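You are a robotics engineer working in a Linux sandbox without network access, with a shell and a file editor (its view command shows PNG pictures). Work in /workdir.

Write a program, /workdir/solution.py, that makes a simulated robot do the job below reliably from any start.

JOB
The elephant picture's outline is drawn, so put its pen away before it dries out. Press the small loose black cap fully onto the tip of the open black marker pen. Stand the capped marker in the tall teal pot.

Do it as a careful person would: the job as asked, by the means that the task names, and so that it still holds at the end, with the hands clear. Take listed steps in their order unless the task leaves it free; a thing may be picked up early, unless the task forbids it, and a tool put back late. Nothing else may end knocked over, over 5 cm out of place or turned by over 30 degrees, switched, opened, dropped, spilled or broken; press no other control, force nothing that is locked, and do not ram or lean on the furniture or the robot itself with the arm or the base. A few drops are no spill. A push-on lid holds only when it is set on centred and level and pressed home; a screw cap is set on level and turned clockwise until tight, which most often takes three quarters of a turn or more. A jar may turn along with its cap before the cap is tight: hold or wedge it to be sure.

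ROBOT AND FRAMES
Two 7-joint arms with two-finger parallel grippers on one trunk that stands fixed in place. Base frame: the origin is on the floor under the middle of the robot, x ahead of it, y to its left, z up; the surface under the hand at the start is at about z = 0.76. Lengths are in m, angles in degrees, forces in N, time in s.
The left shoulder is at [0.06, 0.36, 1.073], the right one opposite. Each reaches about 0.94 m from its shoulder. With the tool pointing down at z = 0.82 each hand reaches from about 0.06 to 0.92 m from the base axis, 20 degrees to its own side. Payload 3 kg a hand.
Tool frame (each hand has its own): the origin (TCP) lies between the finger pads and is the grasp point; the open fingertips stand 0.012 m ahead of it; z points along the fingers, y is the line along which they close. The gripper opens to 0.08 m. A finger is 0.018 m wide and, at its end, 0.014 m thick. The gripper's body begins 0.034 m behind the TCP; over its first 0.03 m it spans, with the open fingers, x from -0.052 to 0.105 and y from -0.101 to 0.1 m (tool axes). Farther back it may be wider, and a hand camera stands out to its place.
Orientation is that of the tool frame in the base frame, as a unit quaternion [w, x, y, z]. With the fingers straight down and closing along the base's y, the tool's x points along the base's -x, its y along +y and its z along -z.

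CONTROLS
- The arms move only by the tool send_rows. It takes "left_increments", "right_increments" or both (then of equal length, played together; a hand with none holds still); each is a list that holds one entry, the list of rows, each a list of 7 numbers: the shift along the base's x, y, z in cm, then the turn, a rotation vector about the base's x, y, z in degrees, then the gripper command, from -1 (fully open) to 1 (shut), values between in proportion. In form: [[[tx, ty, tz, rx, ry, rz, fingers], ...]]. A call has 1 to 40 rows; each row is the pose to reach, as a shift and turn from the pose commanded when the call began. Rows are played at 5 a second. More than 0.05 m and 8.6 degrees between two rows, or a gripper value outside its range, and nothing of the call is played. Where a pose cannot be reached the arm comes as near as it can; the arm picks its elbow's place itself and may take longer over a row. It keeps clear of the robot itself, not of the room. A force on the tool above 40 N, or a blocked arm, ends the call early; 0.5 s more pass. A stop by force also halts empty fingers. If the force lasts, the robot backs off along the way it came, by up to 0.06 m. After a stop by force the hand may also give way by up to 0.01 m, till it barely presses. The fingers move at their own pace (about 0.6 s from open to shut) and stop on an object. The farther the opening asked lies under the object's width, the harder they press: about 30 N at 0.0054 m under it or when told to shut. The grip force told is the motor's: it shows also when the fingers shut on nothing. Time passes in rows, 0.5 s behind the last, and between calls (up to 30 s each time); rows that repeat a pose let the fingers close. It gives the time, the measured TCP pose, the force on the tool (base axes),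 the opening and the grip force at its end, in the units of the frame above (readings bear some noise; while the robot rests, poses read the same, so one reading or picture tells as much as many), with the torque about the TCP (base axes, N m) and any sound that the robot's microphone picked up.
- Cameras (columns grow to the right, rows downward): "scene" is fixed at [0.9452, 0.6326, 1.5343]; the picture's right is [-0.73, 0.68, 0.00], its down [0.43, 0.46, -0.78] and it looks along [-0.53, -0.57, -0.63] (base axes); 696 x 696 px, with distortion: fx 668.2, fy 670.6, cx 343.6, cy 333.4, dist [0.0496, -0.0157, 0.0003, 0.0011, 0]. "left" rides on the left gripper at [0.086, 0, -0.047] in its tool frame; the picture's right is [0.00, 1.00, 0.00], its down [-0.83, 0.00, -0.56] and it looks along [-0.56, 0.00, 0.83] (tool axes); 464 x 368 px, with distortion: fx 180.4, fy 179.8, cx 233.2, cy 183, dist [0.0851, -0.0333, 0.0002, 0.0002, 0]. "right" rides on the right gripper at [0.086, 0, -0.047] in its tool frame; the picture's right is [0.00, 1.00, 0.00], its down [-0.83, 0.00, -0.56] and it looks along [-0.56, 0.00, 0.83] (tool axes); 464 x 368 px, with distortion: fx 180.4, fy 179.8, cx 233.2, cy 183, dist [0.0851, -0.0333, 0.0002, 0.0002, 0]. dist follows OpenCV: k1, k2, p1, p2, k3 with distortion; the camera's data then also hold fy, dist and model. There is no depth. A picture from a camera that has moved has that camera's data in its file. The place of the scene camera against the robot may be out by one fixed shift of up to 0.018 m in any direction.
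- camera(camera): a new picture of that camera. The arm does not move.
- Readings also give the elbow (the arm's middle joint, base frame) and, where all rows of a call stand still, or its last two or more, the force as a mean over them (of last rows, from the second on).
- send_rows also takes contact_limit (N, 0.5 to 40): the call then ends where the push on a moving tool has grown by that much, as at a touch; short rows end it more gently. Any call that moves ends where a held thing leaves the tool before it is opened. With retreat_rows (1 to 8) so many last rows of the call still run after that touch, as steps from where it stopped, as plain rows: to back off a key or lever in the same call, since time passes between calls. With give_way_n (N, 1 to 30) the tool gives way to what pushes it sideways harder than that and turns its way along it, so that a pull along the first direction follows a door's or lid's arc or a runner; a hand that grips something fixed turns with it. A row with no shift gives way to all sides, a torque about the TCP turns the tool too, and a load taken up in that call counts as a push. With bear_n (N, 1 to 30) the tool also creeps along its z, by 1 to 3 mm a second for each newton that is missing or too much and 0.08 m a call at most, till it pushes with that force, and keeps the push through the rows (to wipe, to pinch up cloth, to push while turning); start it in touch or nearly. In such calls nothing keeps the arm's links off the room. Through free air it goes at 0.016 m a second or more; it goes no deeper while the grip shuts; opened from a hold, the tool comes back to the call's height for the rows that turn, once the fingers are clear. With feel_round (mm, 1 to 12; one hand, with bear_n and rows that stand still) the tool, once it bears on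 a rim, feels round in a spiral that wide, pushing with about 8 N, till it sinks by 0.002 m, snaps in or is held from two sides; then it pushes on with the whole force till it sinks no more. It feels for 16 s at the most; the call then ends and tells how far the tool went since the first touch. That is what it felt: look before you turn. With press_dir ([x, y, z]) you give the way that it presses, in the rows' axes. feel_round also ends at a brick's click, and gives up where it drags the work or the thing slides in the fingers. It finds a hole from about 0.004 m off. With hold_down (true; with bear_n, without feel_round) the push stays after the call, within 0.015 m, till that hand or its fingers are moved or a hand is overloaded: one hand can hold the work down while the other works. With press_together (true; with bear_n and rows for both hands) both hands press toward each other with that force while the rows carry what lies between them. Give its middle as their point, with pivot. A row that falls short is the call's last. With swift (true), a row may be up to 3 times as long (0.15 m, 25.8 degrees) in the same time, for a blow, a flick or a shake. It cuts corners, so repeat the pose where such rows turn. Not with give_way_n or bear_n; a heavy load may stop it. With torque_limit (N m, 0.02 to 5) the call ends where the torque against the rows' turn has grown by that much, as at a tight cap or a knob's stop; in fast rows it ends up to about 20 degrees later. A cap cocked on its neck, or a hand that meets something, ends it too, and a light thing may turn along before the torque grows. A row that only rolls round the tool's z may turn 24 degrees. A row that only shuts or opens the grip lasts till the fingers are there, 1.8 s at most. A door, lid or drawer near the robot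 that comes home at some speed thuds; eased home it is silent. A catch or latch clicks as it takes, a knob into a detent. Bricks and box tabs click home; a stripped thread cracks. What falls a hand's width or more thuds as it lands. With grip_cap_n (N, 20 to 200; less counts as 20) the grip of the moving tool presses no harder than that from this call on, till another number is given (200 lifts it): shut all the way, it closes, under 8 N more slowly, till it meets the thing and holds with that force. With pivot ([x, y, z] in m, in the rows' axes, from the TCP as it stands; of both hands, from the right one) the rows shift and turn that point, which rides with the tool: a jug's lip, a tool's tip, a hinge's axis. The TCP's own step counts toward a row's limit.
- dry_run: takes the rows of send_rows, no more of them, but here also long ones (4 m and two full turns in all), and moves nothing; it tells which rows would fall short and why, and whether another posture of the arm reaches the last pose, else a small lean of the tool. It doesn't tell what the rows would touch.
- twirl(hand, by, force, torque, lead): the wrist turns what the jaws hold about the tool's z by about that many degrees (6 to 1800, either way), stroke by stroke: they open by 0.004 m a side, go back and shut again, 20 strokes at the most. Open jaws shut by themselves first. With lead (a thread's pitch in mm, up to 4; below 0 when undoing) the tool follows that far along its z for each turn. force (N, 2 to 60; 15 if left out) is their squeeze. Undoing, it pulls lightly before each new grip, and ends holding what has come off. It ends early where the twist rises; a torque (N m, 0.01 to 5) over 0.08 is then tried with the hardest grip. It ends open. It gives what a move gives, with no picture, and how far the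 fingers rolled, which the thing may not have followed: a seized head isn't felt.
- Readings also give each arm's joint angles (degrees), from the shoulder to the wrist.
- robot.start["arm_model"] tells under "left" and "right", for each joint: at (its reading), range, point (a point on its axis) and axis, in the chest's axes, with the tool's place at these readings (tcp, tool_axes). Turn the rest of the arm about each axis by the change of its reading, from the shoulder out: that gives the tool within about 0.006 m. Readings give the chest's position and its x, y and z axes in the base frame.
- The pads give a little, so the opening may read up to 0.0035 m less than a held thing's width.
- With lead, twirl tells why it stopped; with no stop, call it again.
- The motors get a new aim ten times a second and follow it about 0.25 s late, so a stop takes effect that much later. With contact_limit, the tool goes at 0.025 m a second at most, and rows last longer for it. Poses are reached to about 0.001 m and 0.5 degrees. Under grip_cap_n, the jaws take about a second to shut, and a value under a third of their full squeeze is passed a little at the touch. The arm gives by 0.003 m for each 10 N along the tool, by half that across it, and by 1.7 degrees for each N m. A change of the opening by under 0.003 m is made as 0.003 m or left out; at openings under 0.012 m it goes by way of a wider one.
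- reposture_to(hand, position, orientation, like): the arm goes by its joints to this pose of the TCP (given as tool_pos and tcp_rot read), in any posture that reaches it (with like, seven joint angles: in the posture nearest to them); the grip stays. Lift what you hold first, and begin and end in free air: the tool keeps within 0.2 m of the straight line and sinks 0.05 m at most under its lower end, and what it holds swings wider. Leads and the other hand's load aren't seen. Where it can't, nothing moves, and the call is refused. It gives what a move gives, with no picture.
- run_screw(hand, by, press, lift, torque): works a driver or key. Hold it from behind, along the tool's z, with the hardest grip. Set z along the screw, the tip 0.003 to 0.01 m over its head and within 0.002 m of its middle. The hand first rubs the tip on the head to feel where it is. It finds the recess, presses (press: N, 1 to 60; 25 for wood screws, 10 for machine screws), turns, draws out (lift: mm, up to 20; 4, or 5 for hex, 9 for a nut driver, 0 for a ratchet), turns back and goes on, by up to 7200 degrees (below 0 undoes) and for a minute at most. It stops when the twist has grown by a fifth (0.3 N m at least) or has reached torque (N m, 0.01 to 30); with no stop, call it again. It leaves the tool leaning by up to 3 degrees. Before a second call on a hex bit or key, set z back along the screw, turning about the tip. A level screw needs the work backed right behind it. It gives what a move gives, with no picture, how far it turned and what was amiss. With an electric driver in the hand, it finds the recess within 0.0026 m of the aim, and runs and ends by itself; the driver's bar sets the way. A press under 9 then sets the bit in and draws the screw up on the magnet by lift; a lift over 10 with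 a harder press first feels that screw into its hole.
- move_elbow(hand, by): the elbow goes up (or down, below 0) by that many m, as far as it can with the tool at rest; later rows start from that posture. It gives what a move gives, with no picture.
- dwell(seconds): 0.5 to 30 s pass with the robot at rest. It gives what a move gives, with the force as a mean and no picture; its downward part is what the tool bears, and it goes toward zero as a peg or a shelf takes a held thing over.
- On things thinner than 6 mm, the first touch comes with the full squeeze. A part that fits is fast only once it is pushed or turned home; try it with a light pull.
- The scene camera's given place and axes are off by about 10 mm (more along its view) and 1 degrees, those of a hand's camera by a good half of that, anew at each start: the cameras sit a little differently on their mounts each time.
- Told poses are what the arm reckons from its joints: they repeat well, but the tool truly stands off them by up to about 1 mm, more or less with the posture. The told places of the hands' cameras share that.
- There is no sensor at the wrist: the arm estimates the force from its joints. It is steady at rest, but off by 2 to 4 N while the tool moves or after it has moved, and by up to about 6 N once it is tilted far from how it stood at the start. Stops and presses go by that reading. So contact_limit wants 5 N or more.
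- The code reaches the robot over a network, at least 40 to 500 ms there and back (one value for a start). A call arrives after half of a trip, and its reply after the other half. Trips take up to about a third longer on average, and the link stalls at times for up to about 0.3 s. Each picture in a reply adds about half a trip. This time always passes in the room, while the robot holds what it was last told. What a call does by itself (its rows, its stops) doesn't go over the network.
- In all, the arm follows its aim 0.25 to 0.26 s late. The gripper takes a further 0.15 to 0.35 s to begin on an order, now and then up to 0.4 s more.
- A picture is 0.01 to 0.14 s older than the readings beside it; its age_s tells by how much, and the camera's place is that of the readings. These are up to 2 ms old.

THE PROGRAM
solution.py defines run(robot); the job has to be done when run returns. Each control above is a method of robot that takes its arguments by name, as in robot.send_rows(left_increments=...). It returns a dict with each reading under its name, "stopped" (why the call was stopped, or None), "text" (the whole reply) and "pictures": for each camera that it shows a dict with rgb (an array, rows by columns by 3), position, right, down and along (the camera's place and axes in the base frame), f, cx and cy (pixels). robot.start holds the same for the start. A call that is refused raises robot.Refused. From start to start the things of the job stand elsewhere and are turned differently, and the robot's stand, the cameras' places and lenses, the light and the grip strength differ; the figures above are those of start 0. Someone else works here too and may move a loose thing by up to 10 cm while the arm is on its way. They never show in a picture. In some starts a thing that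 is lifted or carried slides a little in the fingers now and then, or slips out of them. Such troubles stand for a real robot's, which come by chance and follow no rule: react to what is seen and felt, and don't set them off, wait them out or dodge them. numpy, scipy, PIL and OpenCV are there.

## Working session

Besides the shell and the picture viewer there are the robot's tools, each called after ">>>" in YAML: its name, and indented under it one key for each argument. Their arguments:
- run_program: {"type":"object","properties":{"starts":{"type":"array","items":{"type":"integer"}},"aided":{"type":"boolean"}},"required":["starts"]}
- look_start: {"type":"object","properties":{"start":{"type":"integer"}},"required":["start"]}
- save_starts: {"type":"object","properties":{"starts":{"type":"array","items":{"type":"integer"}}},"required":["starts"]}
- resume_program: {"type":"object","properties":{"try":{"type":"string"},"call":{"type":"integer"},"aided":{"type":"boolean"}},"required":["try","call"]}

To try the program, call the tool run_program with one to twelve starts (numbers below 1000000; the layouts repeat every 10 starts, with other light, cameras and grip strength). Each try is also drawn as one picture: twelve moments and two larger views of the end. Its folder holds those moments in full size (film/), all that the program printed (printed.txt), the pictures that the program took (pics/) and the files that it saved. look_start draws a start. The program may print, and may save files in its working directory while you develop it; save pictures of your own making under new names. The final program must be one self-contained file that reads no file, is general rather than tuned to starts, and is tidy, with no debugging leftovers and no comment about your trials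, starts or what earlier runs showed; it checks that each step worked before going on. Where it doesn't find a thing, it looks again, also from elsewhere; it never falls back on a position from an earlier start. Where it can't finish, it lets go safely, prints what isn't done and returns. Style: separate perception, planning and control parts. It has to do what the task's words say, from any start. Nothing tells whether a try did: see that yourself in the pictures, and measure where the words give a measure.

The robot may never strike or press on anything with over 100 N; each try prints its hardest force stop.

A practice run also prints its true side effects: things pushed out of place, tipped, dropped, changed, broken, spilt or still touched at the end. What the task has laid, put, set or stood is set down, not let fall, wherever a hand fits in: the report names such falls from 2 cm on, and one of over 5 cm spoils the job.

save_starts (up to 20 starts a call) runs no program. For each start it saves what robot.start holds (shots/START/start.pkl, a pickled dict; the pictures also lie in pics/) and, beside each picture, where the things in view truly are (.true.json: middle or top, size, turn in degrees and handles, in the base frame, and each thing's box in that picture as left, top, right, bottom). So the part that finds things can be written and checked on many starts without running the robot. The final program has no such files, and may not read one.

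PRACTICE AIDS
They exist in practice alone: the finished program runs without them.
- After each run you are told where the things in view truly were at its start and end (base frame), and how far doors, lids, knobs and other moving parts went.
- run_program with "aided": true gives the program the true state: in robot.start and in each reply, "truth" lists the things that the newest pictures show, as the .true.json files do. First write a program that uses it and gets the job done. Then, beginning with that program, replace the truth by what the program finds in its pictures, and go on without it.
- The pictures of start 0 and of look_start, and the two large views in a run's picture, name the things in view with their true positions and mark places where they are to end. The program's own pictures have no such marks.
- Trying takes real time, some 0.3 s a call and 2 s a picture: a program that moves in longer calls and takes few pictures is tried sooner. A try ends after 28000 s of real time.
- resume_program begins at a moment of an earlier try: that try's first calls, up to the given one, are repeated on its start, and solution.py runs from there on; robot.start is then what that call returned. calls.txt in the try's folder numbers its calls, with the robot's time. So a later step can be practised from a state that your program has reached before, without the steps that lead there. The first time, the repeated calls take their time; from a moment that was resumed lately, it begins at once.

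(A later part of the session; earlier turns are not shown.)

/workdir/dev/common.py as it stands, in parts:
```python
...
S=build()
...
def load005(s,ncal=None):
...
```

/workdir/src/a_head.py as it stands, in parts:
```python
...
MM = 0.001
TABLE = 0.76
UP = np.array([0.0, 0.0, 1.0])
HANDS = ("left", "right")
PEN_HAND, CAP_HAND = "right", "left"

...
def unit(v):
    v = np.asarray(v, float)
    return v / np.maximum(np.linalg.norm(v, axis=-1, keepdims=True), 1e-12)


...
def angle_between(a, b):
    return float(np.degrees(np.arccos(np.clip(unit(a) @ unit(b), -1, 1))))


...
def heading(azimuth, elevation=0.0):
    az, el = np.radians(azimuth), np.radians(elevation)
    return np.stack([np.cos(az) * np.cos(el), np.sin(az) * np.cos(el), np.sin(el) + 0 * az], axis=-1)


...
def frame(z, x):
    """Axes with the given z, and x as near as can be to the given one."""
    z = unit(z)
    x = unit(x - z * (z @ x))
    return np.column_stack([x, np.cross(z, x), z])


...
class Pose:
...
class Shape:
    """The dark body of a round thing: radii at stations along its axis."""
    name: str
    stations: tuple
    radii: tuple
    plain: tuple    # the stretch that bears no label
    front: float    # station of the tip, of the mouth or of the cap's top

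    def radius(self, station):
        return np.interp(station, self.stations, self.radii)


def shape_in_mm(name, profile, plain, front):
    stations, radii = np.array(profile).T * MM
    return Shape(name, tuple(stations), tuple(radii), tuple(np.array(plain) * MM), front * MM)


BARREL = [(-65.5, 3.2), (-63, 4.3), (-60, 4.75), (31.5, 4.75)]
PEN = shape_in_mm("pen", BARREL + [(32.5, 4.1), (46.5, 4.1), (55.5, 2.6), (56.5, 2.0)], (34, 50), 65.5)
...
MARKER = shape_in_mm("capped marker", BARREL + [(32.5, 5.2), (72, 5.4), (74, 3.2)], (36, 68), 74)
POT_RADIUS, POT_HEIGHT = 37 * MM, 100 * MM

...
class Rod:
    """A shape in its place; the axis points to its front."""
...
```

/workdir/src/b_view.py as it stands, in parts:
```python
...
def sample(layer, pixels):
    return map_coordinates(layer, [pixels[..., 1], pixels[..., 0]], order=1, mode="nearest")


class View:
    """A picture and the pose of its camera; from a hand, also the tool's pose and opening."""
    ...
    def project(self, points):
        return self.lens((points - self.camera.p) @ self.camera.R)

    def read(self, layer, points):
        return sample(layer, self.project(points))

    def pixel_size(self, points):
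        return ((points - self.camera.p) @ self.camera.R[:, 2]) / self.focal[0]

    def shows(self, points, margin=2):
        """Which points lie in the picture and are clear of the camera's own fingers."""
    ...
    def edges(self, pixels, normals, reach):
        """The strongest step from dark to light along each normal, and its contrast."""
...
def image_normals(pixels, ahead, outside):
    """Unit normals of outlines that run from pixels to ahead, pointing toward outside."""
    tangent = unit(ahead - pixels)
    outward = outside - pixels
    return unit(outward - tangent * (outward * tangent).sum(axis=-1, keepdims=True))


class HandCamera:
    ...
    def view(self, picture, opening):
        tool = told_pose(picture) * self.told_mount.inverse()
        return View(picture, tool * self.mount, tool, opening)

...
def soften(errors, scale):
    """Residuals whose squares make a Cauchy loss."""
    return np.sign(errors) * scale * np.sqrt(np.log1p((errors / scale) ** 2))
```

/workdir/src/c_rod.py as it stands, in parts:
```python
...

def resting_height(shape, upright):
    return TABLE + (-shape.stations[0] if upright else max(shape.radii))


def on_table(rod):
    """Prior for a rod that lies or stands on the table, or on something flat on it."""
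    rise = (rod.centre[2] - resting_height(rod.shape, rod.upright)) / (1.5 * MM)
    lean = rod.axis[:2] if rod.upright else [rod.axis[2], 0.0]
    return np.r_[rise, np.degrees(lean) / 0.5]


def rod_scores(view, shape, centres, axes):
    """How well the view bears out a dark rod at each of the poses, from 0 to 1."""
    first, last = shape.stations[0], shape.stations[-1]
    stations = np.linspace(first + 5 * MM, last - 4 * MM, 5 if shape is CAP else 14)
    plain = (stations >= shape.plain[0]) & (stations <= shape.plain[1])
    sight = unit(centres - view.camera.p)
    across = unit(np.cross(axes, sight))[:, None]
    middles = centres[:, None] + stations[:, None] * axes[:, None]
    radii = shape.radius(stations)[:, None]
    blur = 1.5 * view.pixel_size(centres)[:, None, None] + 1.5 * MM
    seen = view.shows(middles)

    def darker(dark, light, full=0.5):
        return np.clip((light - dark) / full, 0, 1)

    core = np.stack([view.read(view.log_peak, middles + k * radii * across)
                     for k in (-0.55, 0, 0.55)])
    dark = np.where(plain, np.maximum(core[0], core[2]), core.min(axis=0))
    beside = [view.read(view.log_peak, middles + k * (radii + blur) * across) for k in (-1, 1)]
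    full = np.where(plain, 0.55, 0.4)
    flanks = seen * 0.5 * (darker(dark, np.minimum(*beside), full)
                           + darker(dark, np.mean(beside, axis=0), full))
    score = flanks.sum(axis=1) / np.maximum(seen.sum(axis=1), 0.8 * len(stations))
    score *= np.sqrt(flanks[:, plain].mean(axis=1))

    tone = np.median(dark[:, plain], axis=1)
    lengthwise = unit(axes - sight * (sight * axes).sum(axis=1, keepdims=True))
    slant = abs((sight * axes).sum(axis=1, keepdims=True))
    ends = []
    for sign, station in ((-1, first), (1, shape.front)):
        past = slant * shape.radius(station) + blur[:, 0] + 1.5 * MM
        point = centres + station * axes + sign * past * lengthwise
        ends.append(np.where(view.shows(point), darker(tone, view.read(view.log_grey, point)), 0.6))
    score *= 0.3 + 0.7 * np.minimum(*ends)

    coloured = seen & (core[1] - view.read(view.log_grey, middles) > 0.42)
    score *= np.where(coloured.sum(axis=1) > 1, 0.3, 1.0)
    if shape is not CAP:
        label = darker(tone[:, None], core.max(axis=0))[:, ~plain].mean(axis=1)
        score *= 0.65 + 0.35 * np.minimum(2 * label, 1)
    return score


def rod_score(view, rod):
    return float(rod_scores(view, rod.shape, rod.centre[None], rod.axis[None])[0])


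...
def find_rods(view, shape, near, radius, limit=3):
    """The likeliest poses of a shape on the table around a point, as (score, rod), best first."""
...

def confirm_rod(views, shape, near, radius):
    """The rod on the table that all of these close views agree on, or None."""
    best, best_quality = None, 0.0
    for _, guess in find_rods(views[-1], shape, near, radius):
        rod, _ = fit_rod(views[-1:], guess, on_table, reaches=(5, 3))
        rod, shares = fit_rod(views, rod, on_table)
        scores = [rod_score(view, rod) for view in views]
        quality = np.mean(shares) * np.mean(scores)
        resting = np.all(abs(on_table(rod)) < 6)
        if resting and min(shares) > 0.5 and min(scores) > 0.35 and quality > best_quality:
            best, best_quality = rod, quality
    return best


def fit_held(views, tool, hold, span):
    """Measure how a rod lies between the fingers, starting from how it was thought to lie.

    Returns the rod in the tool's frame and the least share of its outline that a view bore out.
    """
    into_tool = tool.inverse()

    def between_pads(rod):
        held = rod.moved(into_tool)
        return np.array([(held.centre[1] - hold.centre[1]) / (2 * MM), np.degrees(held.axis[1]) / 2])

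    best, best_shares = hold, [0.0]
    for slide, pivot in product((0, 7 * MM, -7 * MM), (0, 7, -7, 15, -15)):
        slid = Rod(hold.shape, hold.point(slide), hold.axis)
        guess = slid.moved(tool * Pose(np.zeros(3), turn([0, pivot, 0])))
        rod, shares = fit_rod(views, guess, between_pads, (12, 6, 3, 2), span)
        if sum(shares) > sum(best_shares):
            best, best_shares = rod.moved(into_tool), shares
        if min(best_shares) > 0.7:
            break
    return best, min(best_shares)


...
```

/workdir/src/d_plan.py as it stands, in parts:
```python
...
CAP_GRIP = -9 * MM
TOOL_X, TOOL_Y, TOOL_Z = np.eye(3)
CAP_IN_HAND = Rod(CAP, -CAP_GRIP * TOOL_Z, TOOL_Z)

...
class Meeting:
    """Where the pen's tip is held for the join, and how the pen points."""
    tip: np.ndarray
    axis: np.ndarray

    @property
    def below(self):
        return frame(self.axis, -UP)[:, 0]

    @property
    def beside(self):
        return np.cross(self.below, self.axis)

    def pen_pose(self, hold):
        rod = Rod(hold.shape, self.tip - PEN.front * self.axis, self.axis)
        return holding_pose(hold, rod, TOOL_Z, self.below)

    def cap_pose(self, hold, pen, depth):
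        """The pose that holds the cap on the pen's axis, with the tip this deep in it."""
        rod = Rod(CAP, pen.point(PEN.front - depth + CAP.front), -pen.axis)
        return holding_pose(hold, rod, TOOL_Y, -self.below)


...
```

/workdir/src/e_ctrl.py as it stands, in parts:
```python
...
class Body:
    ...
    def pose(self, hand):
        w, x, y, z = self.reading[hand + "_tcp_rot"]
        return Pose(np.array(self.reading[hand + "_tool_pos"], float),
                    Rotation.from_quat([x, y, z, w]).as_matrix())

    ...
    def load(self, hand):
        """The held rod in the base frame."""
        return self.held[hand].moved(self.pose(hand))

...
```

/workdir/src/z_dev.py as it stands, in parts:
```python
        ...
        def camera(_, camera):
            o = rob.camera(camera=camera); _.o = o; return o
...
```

View /workdir/runs/007_start7/film.png

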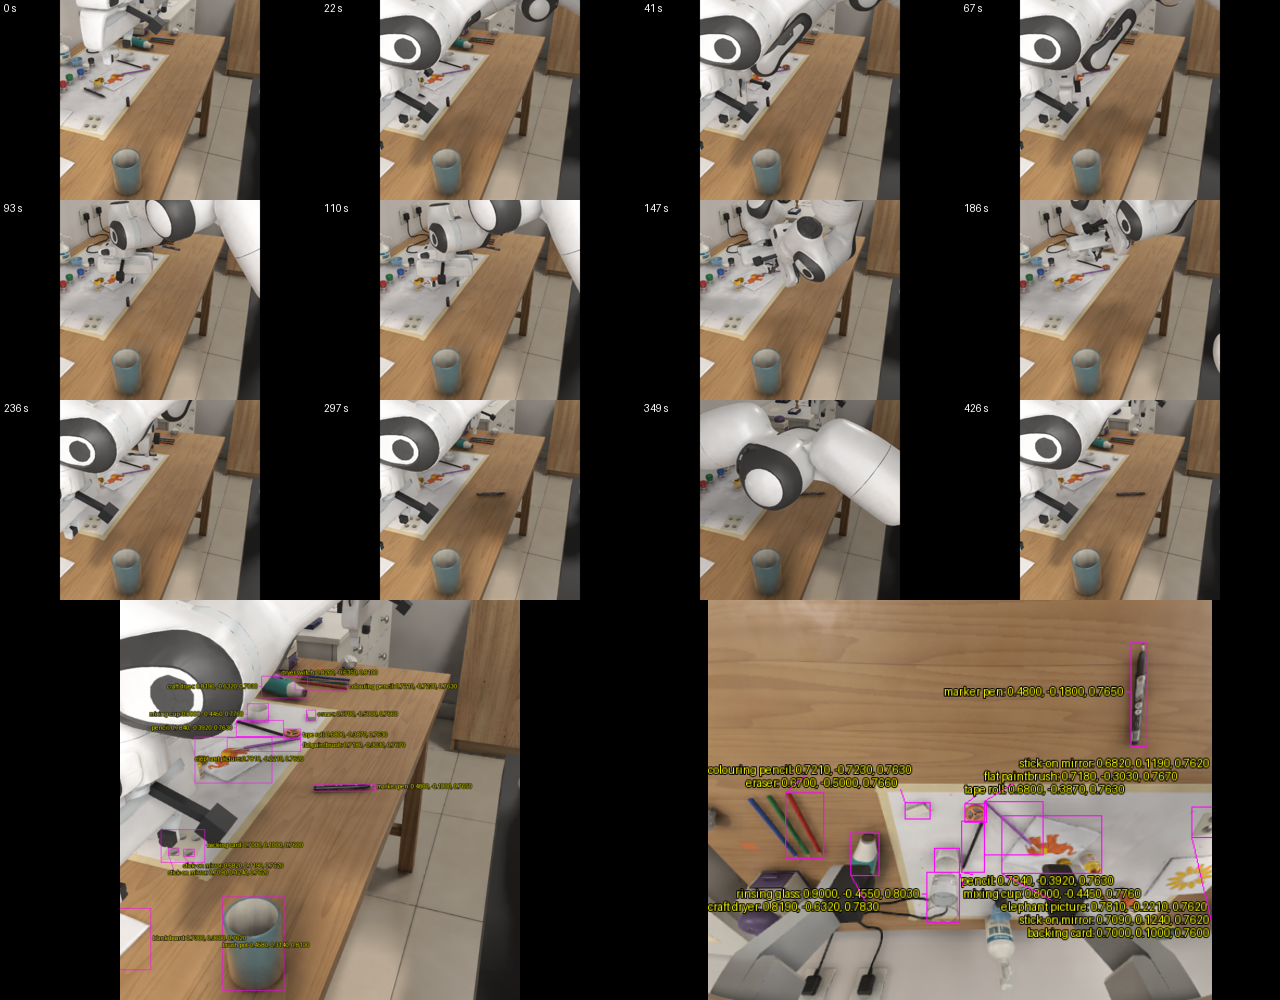

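```bash
cd /workdir/dev; cat >> common.py <<'EOF'
SH={'pen':S.PEN,'cap':S.CAP,'capped marker':S.MARKER}
def loadrun(name):
    L=pickle.load(open(f'/workdir/runs/{name}/log.pkl','rb'))
    for i,e in enumerate(L):
        e['i']=i
        if e['kind']=='pic': e['view']=S.View(e['pic'],S.Pose(*e['camera']),e['tool'] and S.Pose(*e['tool']),e['opening'])
    return L
def tr(e,name): return [(t['centre'],t['yaw'],t['tilt']) for t in e['truth'] or [] if t['name']==name and not (name=='marker cap' and t['tilt']==90 and any(u['name'].endswith(' marker pen') and abs(np.linalg.norm(np.array(u['centre'])-t['centre'])-0.053)<0.003 for u in e['truth']))]
def sheet(ims,cols,out='/tmp/m.png',labels=None):
    ims=[np.ascontiguousarray(i) for i in ims]
    for k,i in enumerate(ims):
        if labels: cv2.putText(i,str(labels[k]),(3,14),0,0.5,(255,0,0),1)
    while len(ims)%cols: ims.append(ims[0]*0)
    cv2.imwrite(out,np.vstack([np.hstack(ims[i:i+cols]) for i in range(0,len(ims),cols)])[...,::-1])
EOF
cat > ls.py <<'EOF'
from common import *
L=loadrun(sys.argv[1]); a,b=map(int,sys.argv[2:4])
for e in L[a:b]:
    if e['kind']=='pic': print(e['i'],e['t'],e['cam'],e['who'][-3:],'pen',tr(e,'marker pen'),'cap',tr(e,'marker cap'))
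EOF
python3 ls.py 007_start2 0 20; python3 ls.py 007_start7 15 38; python3 - <<'EOF'
from common import *
A=loadrun('007_start2'); B=loadrun('007_start7'); C=loadrun('007_start0')
E=[C[3],C[4],A[7],A[8],A[14],A[15],A[16],A[17],B[20],B[21],B[32],B[33]]
sheet([e['pic']['rgb'] for e in E if e['kind']=='pic'],4,labels=[e['i'] for e in E if e['kind']=='pic'])
EOF
```

```text
0 2.1 left ['do', 'survey', 'look'] pen [([0.793, -0.08, 0.765], 75.0, 90)] cap [([0.62, -0.039, 0.781], -90.0, 0)]
1 2.1 right ['do', 'survey', 'look'] pen [([0.793, -0.08, 0.765], 75.0, 90)] cap [([0.62, -0.039, 0.781], -90.0, 0)]
2 2.1 scene ['run', 'do', 'survey'] pen [([0.793, -0.08, 0.765], 75.0, 90)] cap [([0.62, -0.039, 0.781], -90.0, 0)]
3 13.6 right ['inspect', 'look_out', 'look'] pen [([0.793, -0.08, 0.765], 75.0, 90)] cap [([0.62, -0.039, 0.781], -90.0, 0)]
4 19.0 right ['inspect', 'look_out', 'look'] pen [([0.793, -0.08, 0.765], 75.0, 90)] cap [([0.62, -0.039, 0.781], -90.0, 0)]
5 23.0 right ['pick', 'find_again', 'look'] pen [([0.793, -0.08, 0.765], 75.0, 90)] cap [([0.62, -0.039, 0.781], -90.0, 0)]
6 26.9 right ['pick', 'find_again', 'look'] pen [([0.793, -0.08, 0.765], 75.0, 90)] cap [([0.62, -0.039, 0.781], -90.0, 0)]
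7 49.2 right ['inspect', 'look_out', 'look'] pen [([0.72, -0.02, 0.765], 117.0, 90)] cap [([0.62, -0.039, 0.781], -90.0, 0)]
8 54.6 right ['inspect', 'look_out', 'look'] pen [([0.72, -0.02, 0.765], 117.0, 90)] cap [([0.62, -0.039, 0.781], -90.0, 0)]
9 63.4 right ['pick', 'find_again', 'look'] pen [([0.72, -0.02, 0.765], 117.0, 90)] cap [([0.62, -0.039, 0.781], -90.0, 0)]
10 67.3 right ['pick', 'find_again', 'look'] pen [([0.72, -0.02, 0.765], 117.0, 90)] cap [([0.62, -0.039, 0.781], -90.0, 0)]
11 86.7 left ['inspect', 'look_out', 'look'] pen [([0.557, -0.33, 0.912], -90.0, 90)] cap [([0.62, -0.039, 0.781], -90.0, 0)]
12 92.1 left ['inspect', 'look_out', 'look'] pen [([0.557, -0.33, 0.912], -90.0, 90)] cap [([0.62, -0.039, 0.781], -90.0, 0)]
13 95.7 left ['pick', 'find_again', 'look'] pen [([0.557, -0.33, 0.912], -90.0, 90)] cap [([0.62, -0.039, 0.781], -90.0, 0)]
14 99.8 left ['pick', 'find_again', 'look'] pen [([0.557, -0.33, 0.912], -90.0, 90)] cap [([0.62, -0.039, 0.781], -90.0, 0)]
15 109.3 left ['inspect', 'look_out', 'look'] pen [([0.557, -0.33, 0.912], -90.0, 90)] cap [([0.602, -0.048, 0.765], -61.0, 90)]
16 114.7 left ['inspect', 'look_out', 'look'] pen [([0.557, -0.33, 0.912], -90.0, 90)] cap [([0.602, -0.048, 0.765], -61.0, 90)]
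17 119.4 left ['find', 'look_out', 'look'] pen [([0.557, -0.33, 0.912], -90.0, 90)] cap [([0.602, -0.048, 0.765], -61.0, 90)]
18 124.3 left ['inspect', 'look_out', 'look'] pen [([0.557, -0.33, 0.912], -90.0, 90)] cap [([0.602, -0.048, 0.765], -61.0, 90)]
19 129.9 left ['inspect', 'look_out', 'look'] pen [([0.557, -0.33, 0.912], -90.0, 90)] cap [([0.602, -0.048, 0.765], -61.0, 90)]
15 104.5 left ['inspect', 'look_out', 'look'] pen [([0.558, -0.33, 0.909], -91.0, 85)] cap [([0.62, -0.039, 0.781], -90.0, 0)]
16 109.9 left ['inspect', 'look_out', 'look'] pen [([0.558, -0.33, 0.909], -91.0, 85)] cap [([0.62, -0.039, 0.781], -90.0, 0)]
17 112.9 left ['pick', 'find_again', 'look'] pen [([0.558, -0.33, 0.909], -91.0, 85)] cap [([0.62, -0.039, 0.781], -90.0, 0)]
18 117.0 left ['pick', 'find_again', 'look'] pen [([0.558, -0.33, 0.909], -91.0, 85)] cap [([0.62, -0.039, 0.781], -90.0, 0)]
19 131.5 left ['next_step', 'join', 'gauge'] pen [([0.607, -0.076, 0.905], -125.0, 130)] cap [([0.585, -0.029, 0.946], -137.0, 40)]
20 131.5 right ['next_step', 'join', 'gauge'] pen [([0.607, -0.076, 0.905], -125.0, 130)] cap [([0.585, -0.029, 0.946], -137.0, 40)]
23 178.1 left ['next_step', 'join', 'gauge'] pen [([0.631, -0.193, 0.913], -121.0, 139)] cap [([0.606, -0.144, 0.942], -137.0, 40)]
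24 178.1 right ['next_step', 'join', 'gauge'] pen [([0.631, -0.193, 0.913], -121.0, 139)] cap [([0.606, -0.144, 0.942], -137.0, 40)]
27 209.9 right ['inspect', 'look_out', 'look'] pen [([0.628, -0.207, 0.765], -77.0, 90)] cap [([0.489, 0.27, 0.765], 147.0, 90)]
28 215.4 right ['inspect', 'look_out', 'look'] pen [([0.628, -0.207, 0.765], -77.0, 90)] cap [([0.489, 0.27, 0.765], 147.0, 90)]
29 224.3 right ['pick', 'find_again', 'look'] pen [([0.628, -0.207, 0.765], -77.0, 90)] cap [([0.489, 0.27, 0.765], 147.0, 90)]
30 228.2 right ['pick', 'find_again', 'look'] pen [([0.628, -0.207, 0.765], -77.0, 90)] cap [([0.489, 0.27, 0.765], 147.0, 90)]
31 243.6 left ['inspect', 'look_out', 'look'] pen [([0.553, -0.33, 0.909], 91.0, 93)] cap [([0.489, 0.27, 0.765], 147.0, 90)]
32 246.8 left ['inspect', 'look_out', 'look'] pen [([0.553, -0.33, 0.909], 91.0, 93)] cap [([0.489, 0.27, 0.765], 147.0, 90)]
33 249.9 left ['find', 'look_out', 'look'] pen [([0.553, -0.33, 0.909], 91.0, 93)] cap [([0.489, 0.27, 0.765], 147.0, 90)]
34 252.2 left ['inspect', 'look_out', 'look'] pen [([0.553, -0.33, 0.909], 91.0, 93)] cap [([0.489, 0.27, 0.765], 147.0, 90), ([0.692, 0.484, 0.766], 85.0, 90)]
35 255.3 left ['inspect', 'look_out', 'look'] pen [([0.553, -0.33, 0.909], 91.0, 93)] cap [([0.489, 0.27, 0.765], 147.0, 90)]
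36 258.9 left ['inspect', 'look_out', 'look'] pen [([0.553, -0.33, 0.909], 91.0, 93)] cap [([0.489, 0.27, 0.765], 147.0, 90), ([0.692, 0.484, 0.766], 85.0, 90), ([0.682, 0.51, 0.766], 92.0, 90)]
37 262.0 left ['inspect', 'look_out', 'look'] pen [([0.553, -0.33, 0.909], 91.0, 93)] cap [([0.489, 0.27, 0.765], 147.0, 90)]
```

View /tmp/m.png

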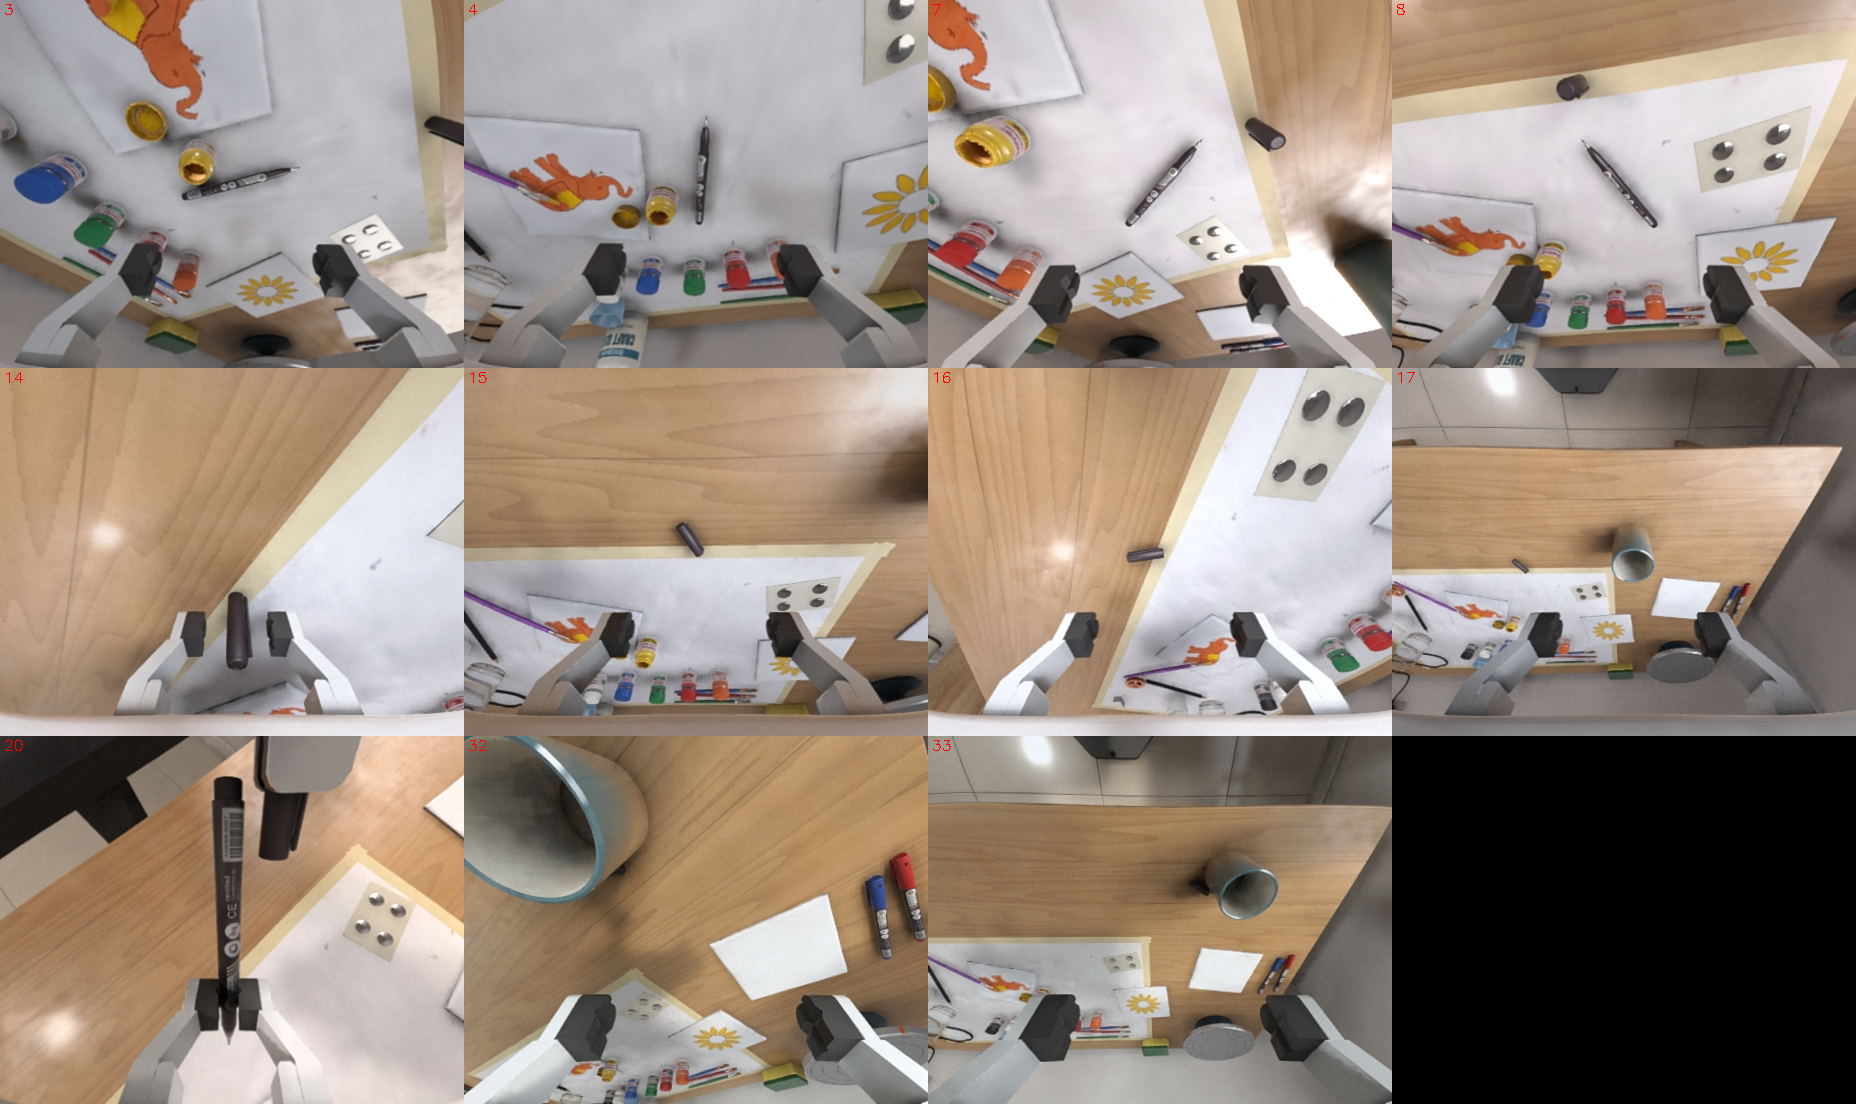

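```bash
cd /workdir/dev; cat > t9.py <<'EOF'
from common import *
A=loadrun('007_start2'); B=loadrun('007_start7'); rows=[]
def rect(e,C,a,b,L=35,W=14,k=12):
    u=np.arange(-L,L,1/k)/1000; v=np.arange(-W,W,1/k)/1000
    P=C+u[None,:,None]*a+v[:,None,None]*b; px=e['view'].project(P).astype(np.float32)
    im=cv2.remap(e['pic']['rgb'],px[...,0],px[...,1],cv2.INTER_CUBIC); im=(255*(im/255)**0.6).astype(np.uint8)
    for x in range(-30,31,10): cv2.line(im,((x+L)*k,0),((x+L)*k,25),(255,0,0)); cv2.putText(im,str(x),((x+L)*k+2,30),0,0.45,(255,0,0))
    for y in (-5,5): im[(y+W)*k,::8]=(0,255,0)
    return im
for e in (A[15],A[16]):
    c,yaw,_=tr(e,'marker cap')[0]; a=S.heading(yaw+90); rows.append(rect(e,np.array(c)+[0,0,0.0003],a,np.cross(S.UP,a)))
for e in (A[11],A[12],B[13],B[20]):
    c,yaw,tilt=tr(e,'marker cap')[0]; c=np.array(c); a=-S.UP if tilt<5 else -S.heading(135,50); rows.append(rect(e,c,a,S.unit(np.cross(a,c-e['view'].camera.p))))
sheet(rows,2)
print([t for t in A[15]['truth'] if t['name']=='marker cap'][0],[t for t in A[11]['truth'] if t['name']=='marker cap'][0])
EOF
python3 t9.py
```

```text
{'name': 'marker cap', 'centre': [0.602, -0.048, 0.765], 'size': [0.014, 0.012, 0.042], 'yaw': -61.0, 'tilt': 90, 'foot_top_z': [0.757, 0.773]} {'name': 'marker cap', 'centre': [0.62, -0.039, 0.781], 'size': [0.014, 0.012, 0.042], 'yaw': -90.0, 'tilt': 0, 'foot_top_z': [0.76, 0.802]}
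```

View /tmp/m.png

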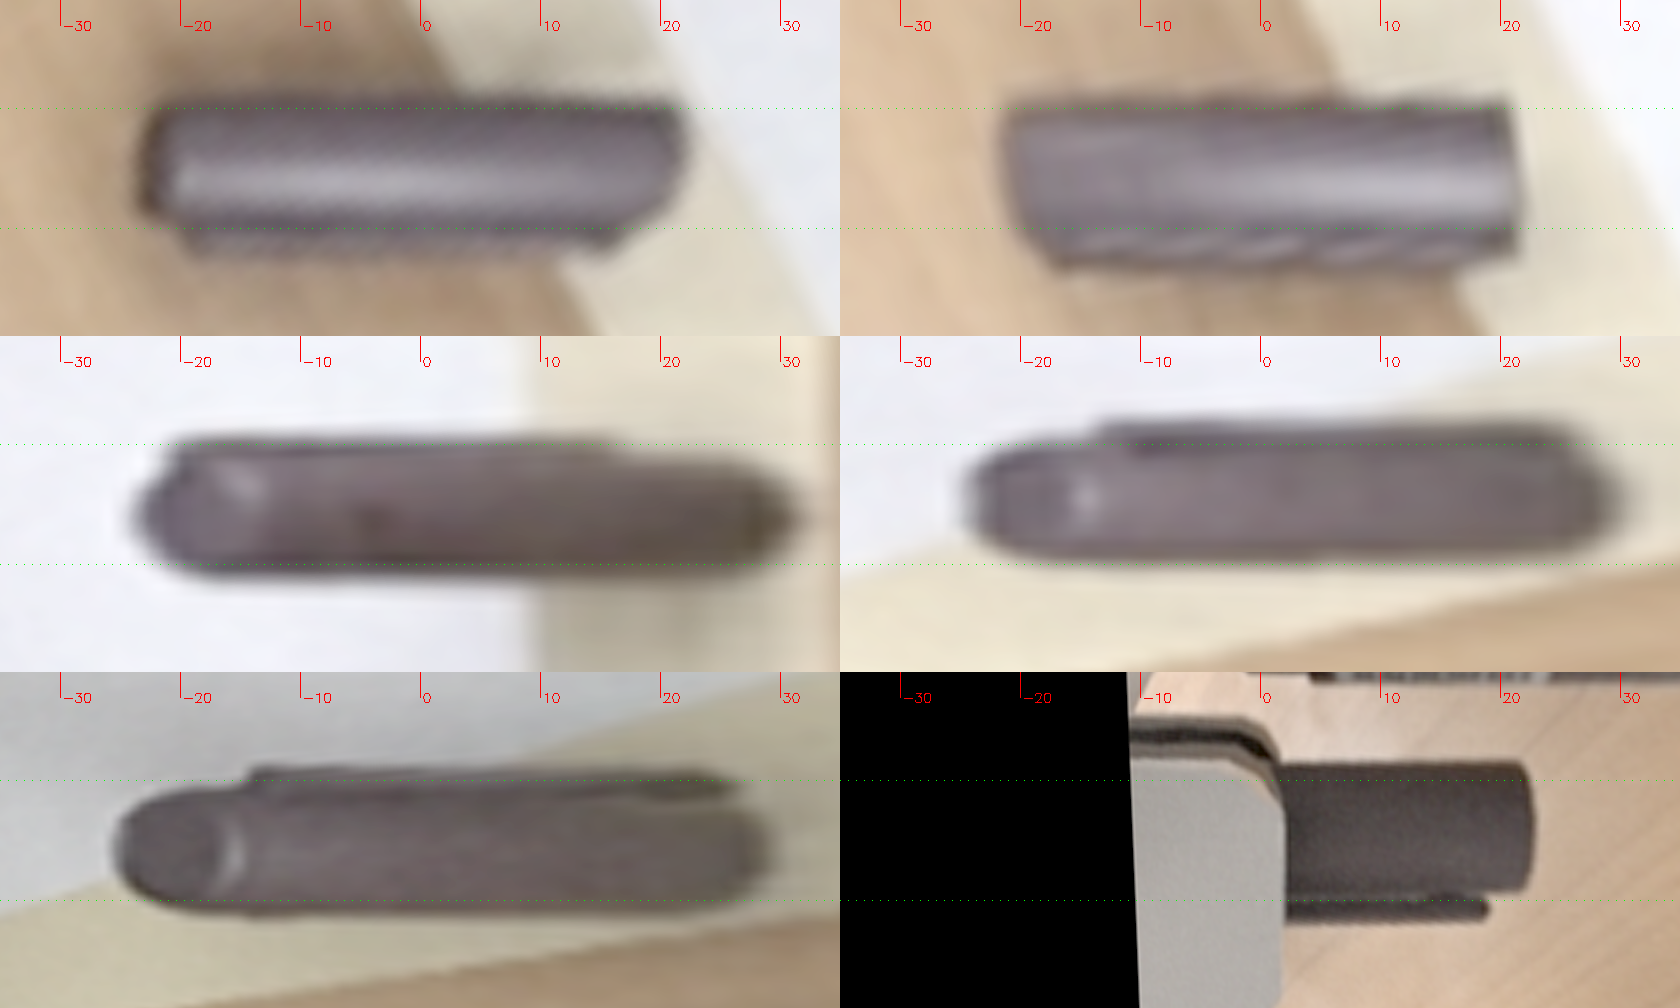

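```bash
cd /workdir && python3 - <<'EOF'
p='src/a_head.py'; s=open(p).read()
a=s.index('BARREL = '); b=s.index('POT_RADIUS,')
s=s[:a]+'''BARREL = [(-65.5, 3.6), (-64.5, 4.1), (-60, 4.1), (-59, 4.75), (31.5, 4.75)]
PEN = shape_in_mm("pen", BARREL + [(32.5, 4.1), (46.5, 4.1), (55.5, 2.6), (56.5, 2.0)],
                  (34, 50), 65.5)
CAP = shape_in_mm("cap", [(-21, 4.3), (-19.5, 5.3), (21, 5.3)], (-16, 16), 21, clip=(-18, 18))
MARKER = shape_in_mm("capped marker", BARREL + [(32.5, 5.3), (72.5, 5.3), (74, 4.3)],
                     (36, 68), 74, clip=(35, 71))
CLIP_HEIGHT = 2.8 * MM
'''+s[b:]
s=s.replace('''    front: float    # station of the tip, of the mouth or of the cap's top
''','''    clip: tuple     # the stretch along which a clip may widen one side
    front: float    # station of the tip, of the mouth or of the cap's top
''')
s=s.replace('''def shape_in_mm(name, profile, plain, front):
    stations, radii = np.array(profile).T * MM
    return Shape(name, tuple(stations), tuple(radii), tuple(np.array(plain) * MM), front * MM)
''','''def shape_in_mm(name, profile, plain, front, clip=(0, 0)):
    parts = [*np.array(profile).T, plain, clip]
    return Shape(name, *(tuple(np.array(part) * MM) for part in parts), front * MM)
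''')
s=s.replace('''    axis: np.ndarray

    def point(''','''    axis: np.ndarray
    clip: np.ndarray = None     # the line across the axis on which a clip lies, if known

    def point(''')
s=s.replace('''    @property
    def front(self):''','''    def reversed(self):
        """End for end, with the dark body in the same place."""
        return Rod(self.shape, self.point(self.shape.stations[0] + self.shape.stations[-1]),
                   -self.axis)

    @property
    def front(self):''')
open(p,'w').write(s)

p='src/c_rod.py'; s=open(p).read()
b=s.index('def resting_height(')
s='''def outline_points(eye, shape, centre, axis, stations):
    """A rod's silhouette as seen from eye: points, outward directions and directions along it.

    First come the two flanks at the stations, then five points on the rear and on the front.
    Centres and axes may be given in rows, for many poses at once.
    """
    centre, axis = centre[..., None, :], axis[..., None, :]

    def dot(a, b):
        return (a * b).sum(axis=-1, keepdims=True)

    to_eye = eye - centre - axis * dot(eye - centre, axis)
    toward = unit(to_eye)
    across = np.cross(axis, toward)
    radii = shape.radius(stations)[:, None]
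    sine = np.minimum(radii / np.maximum(dot(to_eye, toward), 1e-6), 0.9)
    parts = []
    for side in (-1, 1):
        outward = side * across * np.sqrt(1 - sine ** 2) + toward * sine
        parts.append((centre + stations[:, None] * axis + radii * outward, outward, axis + 0 * outward))
    arc = np.radians([-50, -25, 0, 25, 50])[:, None]
    for end, station in ((-1, shape.stations[0]), (1, shape.stations[-1])):
        middle = centre + station * axis
        far = np.where(end * dot(eye - middle, axis) > 0, -toward, toward)
        rim = middle + shape.radius(station) * (np.cos(arc) * far + np.sin(arc) * across)
        parts.append((rim, end * axis + 0 * rim, np.cos(arc) * across - np.sin(arc) * far))
    return [np.concatenate(part, axis=-2) for part in zip(*parts)]


def outline_stations(shape, span):
    """Stations within a span, close together near the ends."""
    first, last = shape.stations[0], shape.stations[-1]
    near_end = np.array([1, 1.7, 2.4]) * MM
    stations = np.r_[first + 0.6 * MM + near_end, np.arange(first + 5 * MM, last - 4 * MM, 2 * MM),
                     last - near_end]
    return stations[(stations >= span[0]) & (stations <= span[1])]


class Outline:
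    """The edges that one view shows of a rod, looked for near the given pose."""

    def __init__(self, view, rod, bulges, reach, span):
        shape = rod.shape
        self.view, self.stations = view, outline_stations(shape, span)
        on_clip = (self.stations > shape.clip[0]) & (self.stations < shape.clip[1])
        self.on_clip = np.r_[np.kron(np.eye(2), on_clip[:, None]), np.zeros((10, 2))]
        points, outward, along = self._points(rod, bulges)
        pixels = view.project(points)
        self.normals = image_normals(pixels, view.project(points + MM * along),
                                     view.project(points + MM * outward))
        width = 2 * max(shape.radii) / abs(float(view.pixel_size(rod.centre)))
        self.edges, height = view.edges(pixels, self.normals, min(reach, 0.6 * width + 1))
        ends = [span[0] <= shape.stations[i] <= span[1] for i in (0, -1)]
        wanted = np.r_[np.ones(2 * len(self.stations), bool), np.repeat(ends, 5)]
        self.seen = wanted & view.shows(points, margin=3)
        self.found = self.seen & (height > 8)

    def _points(self, rod, bulges):
        points, outward, along = outline_points(self.view.camera.p, rod.shape, rod.centre,
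                                                rod.axis, self.stations)
        return points + (self.on_clip @ bulges)[:, None] * outward, outward, along

    def misfit(self, rod, bulges):
        pixels = self.view.project(self._points(rod, bulges)[0])
        return ((pixels - self.edges) * self.normals).sum(axis=1)


def clip_line(views, rod, widenings):
    """The line across the rod on which a clip explains how much wider each view shows it."""
    lines = heading(np.arange(0, 180, 5)) @ frame(rod.axis, TOOL_X + 0.1 * TOOL_Y + UP).T
    across = np.array([unit(np.cross(rod.axis, rod.centre - view.camera.p)) for view in views])
    expected = np.maximum(6.9 * abs(lines @ across.T) - 4.1, 0)
    weights = np.exp(-((expected - widenings / MM) ** 2).sum(axis=1) / 0.5) + 1e-12
    return np.linalg.eigh((lines.T * weights) @ lines)[1][:, -1]


def fit_rod(views, guess, prior, reaches=(5, 3, 2), span=(-1, 1)):
    """Fit a rod's pose to its edges.  prior(rod) gives further residuals, in deviations.

    Returns the rod and, for each view, the share of its outline that lies on an edge.
    """
    tilts = frame(guess.axis, np.eye(3)[np.argmin(abs(guess.axis))])[:, :2]
    has_clip = guess.shape is not PEN

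    def unpack(x):
        rod = Rod(guess.shape, guess.centre + x[:3] * MM, unit(guess.axis + tilts @ np.radians(x[3:5])))
        return rod, x[5:].reshape(-1, 2) * MM if has_clip else np.zeros((len(views), 2))

    def residuals(x):
        rod, bulges = unpack(x)
        errors = [soften(o.misfit(rod, b), 0.15 * reach + 0.3)[o.found]
                  for o, b in zip(outlines, bulges)]
        return np.concatenate(errors + [prior(rod), x[:5] / 30, x[5:] / 5])

    count = 2 * len(views) * has_clip
    x = np.r_[np.zeros(5), np.full(count, 0.5)]
    bounds = (np.r_[np.full(5, -np.inf), np.zeros(count)],
              np.r_[np.full(5, np.inf), np.full(count, CLIP_HEIGHT / MM)])
    for reach in reaches:
        rod, bulges = unpack(x)
        outlines = [Outline(view, rod, b, reach, span) for view, b in zip(views, bulges)]
        x = least_squares(residuals, x, bounds=bounds, max_nfev=20, ftol=1e-4).x
    rod, bulges = unpack(x)
    if has_clip:
        rod.clip = clip_line(views, rod, bulges.sum(axis=1))
    return rod, [np.sum(o.found & (abs(o.misfit(rod, b)) < 1.3)) / max(o.seen.sum(), 12)
                 for o, b in zip(outlines, bulges)]


def edge_scores(view, shape, centres, axes, span=(-1, 1)):
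    """For each pose, the mean step from dark to light across the rod's outline."""
    stations = outline_stations(shape, span)[::2]
    points, outward, _ = outline_points(view.camera.p, shape, centres, axes, stations)
    pixels = view.project(points)
    normals = 1.3 * unit(view.project(points + MM * outward) - pixels)
    step = sample(view.log_grey, pixels + normals) - sample(view.log_grey, pixels - normals)
    ends = [span[0] <= shape.stations[i] <= span[1] for i in (0, -1)]
    weights = np.r_[np.ones(2 * len(stations)), np.repeat(ends, 5)]
    return (np.clip(step, -0.2, 0.7) * view.shows(points)) @ weights / weights.sum()


def settle_on_table(view, rod):
    """The pose near a lying rod's at which its outline follows the view's edges best."""
    across = np.cross(UP, rod.axis)
    for scale in (1.0, 0.4):
        grid = np.array(list(product(range(-3, 4), range(-4, 5), range(-3, 4)))) * scale
        centres = rod.centre + (2.5 * grid[:, :1] * rod.axis + 1.2 * grid[:, 1:2] * across) * MM
        axes = unit(rod.axis + grid[:, 2:] * across * 1.2 * MM / rod.shape.front)
        best = np.argmax(edge_scores(view, rod.shape, centres, axes))
        rod = Rod(rod.shape, centres[best], axes[best])
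    return rod


def front_lead(view, rod):
    """How much more the rod's front looks like the front than its rear does; 0 if undecided.

    The front is darker, having no label; the pen's front is also the narrower end.
    """
    across = unit(np.cross(rod.axis, rod.centre - view.camera.p))
    ends = (rod, rod.reversed())
    offsets = np.arange(-8, 8.1, 0.5)[:, None, None] * MM * across

    def darkness(end, stations):
        points = end.point(stations) + offsets
        level = view.read(view.grey, points)
        outside = 0.5 * (level[:3].mean(axis=0) + level[-3:].mean(axis=0))
        return np.clip(1 - level / outside, 0, 1) if view.shows(points[16]).all() else None

    tips = [darkness(end, rod.shape.stations[-1] - np.array([2, 3, 4, 5]) * MM) for end in ends]
    necks = [darkness(end, np.linspace(*rod.shape.plain, 8)) for end in ends]
    if any(part is None for part in tips + necks):
        return 0.0
    widths = [tip.sum() / max(tip.max(axis=0).mean(), 0.05) + 1 for tip in tips]
    fills = [neck[10:23].mean() + 0.02 for neck in necks]
    narrower = np.log(widths[1] / widths[0])
    return float(np.log(fills[0] / fills[1]) * 0.5 + (narrower if rod.shape is PEN else -narrower))


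'''+s[b:]
s=s.replace('''    core = np.stack([view.read(view.log_peak, middles + k * radii * across)
                     for k in (-0.55, 0, 0.55)])
    dark = np.where(plain, np.maximum(core[0], core[2]), core.min(axis=0))
''','''    core = np.stack([view.read(view.log_peak, middles + k * radii * across)
                     for k in (-0.75, -0.45, 0, 0.45, 0.75)])
    dark = np.where(plain, np.maximum(core[:2].min(axis=0), core[3:].min(axis=0)), core.min(axis=0))
''').replace("(core[1] - view.read(","(core[2] - view.read(").replace("core.max(axis=0))[:, ~plain]","core[1:4].max(axis=0))[:, ~plain]")
s=s.replace("blur = 1.5 * view.pixel_size(centres)[:, None, None] + 1.5 * MM","blur = 1.5 * view.pixel_size(centres)[:, None, None] + (3 if shape is CAP else 1.5) * MM")
s=s.replace("past = slant * shape.radius(station) + blur[:, 0] + 1.5 * MM","past = slant * shape.radius(station) + blur[:, 0] + MM")
a=s.index('def confirm_rod('); b=s.index('def fit_held(')
s=s[:a]+'''def fit_on_table(view, guess):
    """The rod near a guess in one close view, the right way round, and its share of edges."""
    if guess.upright:
        rod, shares = fit_rod([view], guess, on_table)
        return rod, shares[0]
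    rod = settle_on_table(view, guess)
    if rod.shape is not CAP and front_lead(view, rod) < 0:
        rod = settle_on_table(view, rod.reversed())
    rod, shares = fit_rod([view], rod, on_table, (3, 2))
    return rod, shares[0]


def confirm_rod(views, shape, near, radius):
    """The rod on the table in the last of these close views, or None.

    One view cannot tell a standing cap from a lying one, so an earlier view has to agree.
    """
    best, best_quality = None, 0.0
    for _, guess in find_rods(views[-1], shape, near, radius):
        first, share = fit_on_table(views[-1], guess)
        if share < 0.5:
            continue
        groups = [[view, views[-1]] for view in views[:-1]] if shape is CAP else [views[-1:]]
        for group in groups:
            rod, shares = fit_rod(group, first, on_table, (5, 3, 2) if shape is CAP else (2,))
            scores = [rod_score(view, rod) for view in group]
            quality = np.mean(shares) * np.mean(scores)
            resting = np.all(abs(on_table(rod)) < 6)
            if resting and min(shares) > 0.55 and min(scores) > 0.4 and quality > best_quality:
                best, best_quality = rod, quality
    return best


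'''+s[b:]
open(p,'w').write(s)
p='src/d_plan.py'; s=open(p).read()
s=s.replace("TOOL_X, TOOL_Y, TOOL_Z = np.eye(3)\n","")
open(p,'w').write(s)
p='src/a_head.py'; s=open(p).read()
s=s.replace("UP = np.array([0.0, 0.0, 1.0])\n","UP = np.array([0.0, 0.0, 1.0])\nTOOL_X, TOOL_Y, TOOL_Z = np.eye(3)\n")
open(p,'w').write(s)
EOF
cd dev; cat > t10.py <<'EOF'
from common import *
import collections; A=collections.defaultdict(list)
def views():
    for s in range(12):
        L,c,st=load005(s,('survey',))
        yield f'5_{s}',[e for e in L if e['tag'] in('penhover','pendown','regrip','caphover','capdown')]
    for r in sys.argv[1:]:
        yield r,[e for e in loadrun(r) if e['kind']=='pic' and e['who'][-2:]!=['survey','look'] and e['cam']!='scene' and 'gauge' not in e['who']]
for name,E in views():
    out=[]
    for e in E:
        t=[x for x in tr(e,'marker pen') if x[0][2]<0.772]
        if not t: continue
        T=S.Rod(S.PEN,np.array(t[0][0]),S.heading(t[0][1]+90)); v=e['view']
        if v.pixel_size(T.centre)>0.0013 or not v.shows(T.point(np.array([0.03,0.06]))).all(): continue
        r=S.confirm_rod([v],S.PEN,T.centre,0.18); r2,sh=S.fit_on_table(v,T)
        out.append('%s:%s/%.2f/%.2f'%(e.get('tag','')[3:4] or e['i'],'None' if r is None else '%d,%d'%(np.linalg.norm(r.centre-T.centre)*1000,S.angle_between(r.axis,T.axis)),sh,S.front_lead(v,S.settle_on_table(v,T))))
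    print(name,*out)
EOF
time python3 t10.py 007_start0 007_start2 007_start7
```

```text
5_0 h:1,0/0.78/0.65 h:1,0/0.82/0.47 d:2,1/0.78/0.39 r:1,0/0.84/0.39
5_1 h:1,0/0.79/0.80 h:1,0/0.73/0.64 d:1,0/0.84/0.44 r:None/0.89/0.00
5_2 h:0,0/0.85/0.80 h:1,0/0.84/0.76 d:0,0/0.86/0.23 r:1,0/0.91/0.00
5_3 h:0,0/0.76/0.92 h:0,0/0.82/0.71 d:1,0/0.92/0.36 r:1,0/0.83/0.30
5_4 h:1,0/0.79/0.76 h:1,0/0.85/0.42 d:None/0.86/0.00 r:None/0.86/0.00
5_5 h:1,0/0.81/1.05 h:1,0/0.82/0.61 d:1,0/0.81/0.34 r:1,0/0.86/0.21
5_6 h:1,0/0.82/0.75 h:0,0/0.84/0.56 d:1,0/0.94/0.21 r:0,0/0.61/0.00
5_7 h:1,0/0.82/0.77 h:1,0/0.87/0.71 d:2,0/0.94/0.17 r:None/0.90/0.00
5_8 h:0,1/0.79/0.71 h:0,0/0.83/0.35 d:0,0/0.70/0.37 r:1,0/0.82/0.00
5_9 h:0,0/0.84/0.81 h:0,0/0.82/0.25 d:None/0.84/0.00 r:None/0.86/0.00
5_10 h:0,0/0.80/0.94 h:0,0/0.88/0.47 d:1,0/0.83/0.35 r:0,0/0.89/0.27
5_11 h:1,0/0.71/1.11 h:0,0/0.76/0.71 d:0,0/0.84/0.29 r:None/0.81/0.00
007_start0 3:1,0/0.75/0.78 4:1,0/0.85/0.60 5:0,0/0.79/0.75
007_start2 3:1,0/0.79/0.75 4:0,0/0.82/0.67 5:1,0/0.87/0.33 6:0,0/0.81/0.31 7:None/0.90/0.49 8:0,0/0.96/0.27 9:1,0/0.84/1.12 10:None/0.91/1.02
007_start7 3:2,0/0.86/0.97 4:1,0/0.88/0.54 5:1,0/0.86/0.29 6:2,0/0.91/0.14 7:2,0/0.82/0.76 8:0,0/0.90/0.36 9:1,0/0.85/1.30 10:2,0/0.84/1.02 27:4,3/0.63/0.08 28:2,0/0.64/1.18 29:None/0.72/0.38 30:None/0.55/-0.46 46:None/0.79/0.25
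real	0m59.705s
user	0m57.068s
sys	0m0.980s
```

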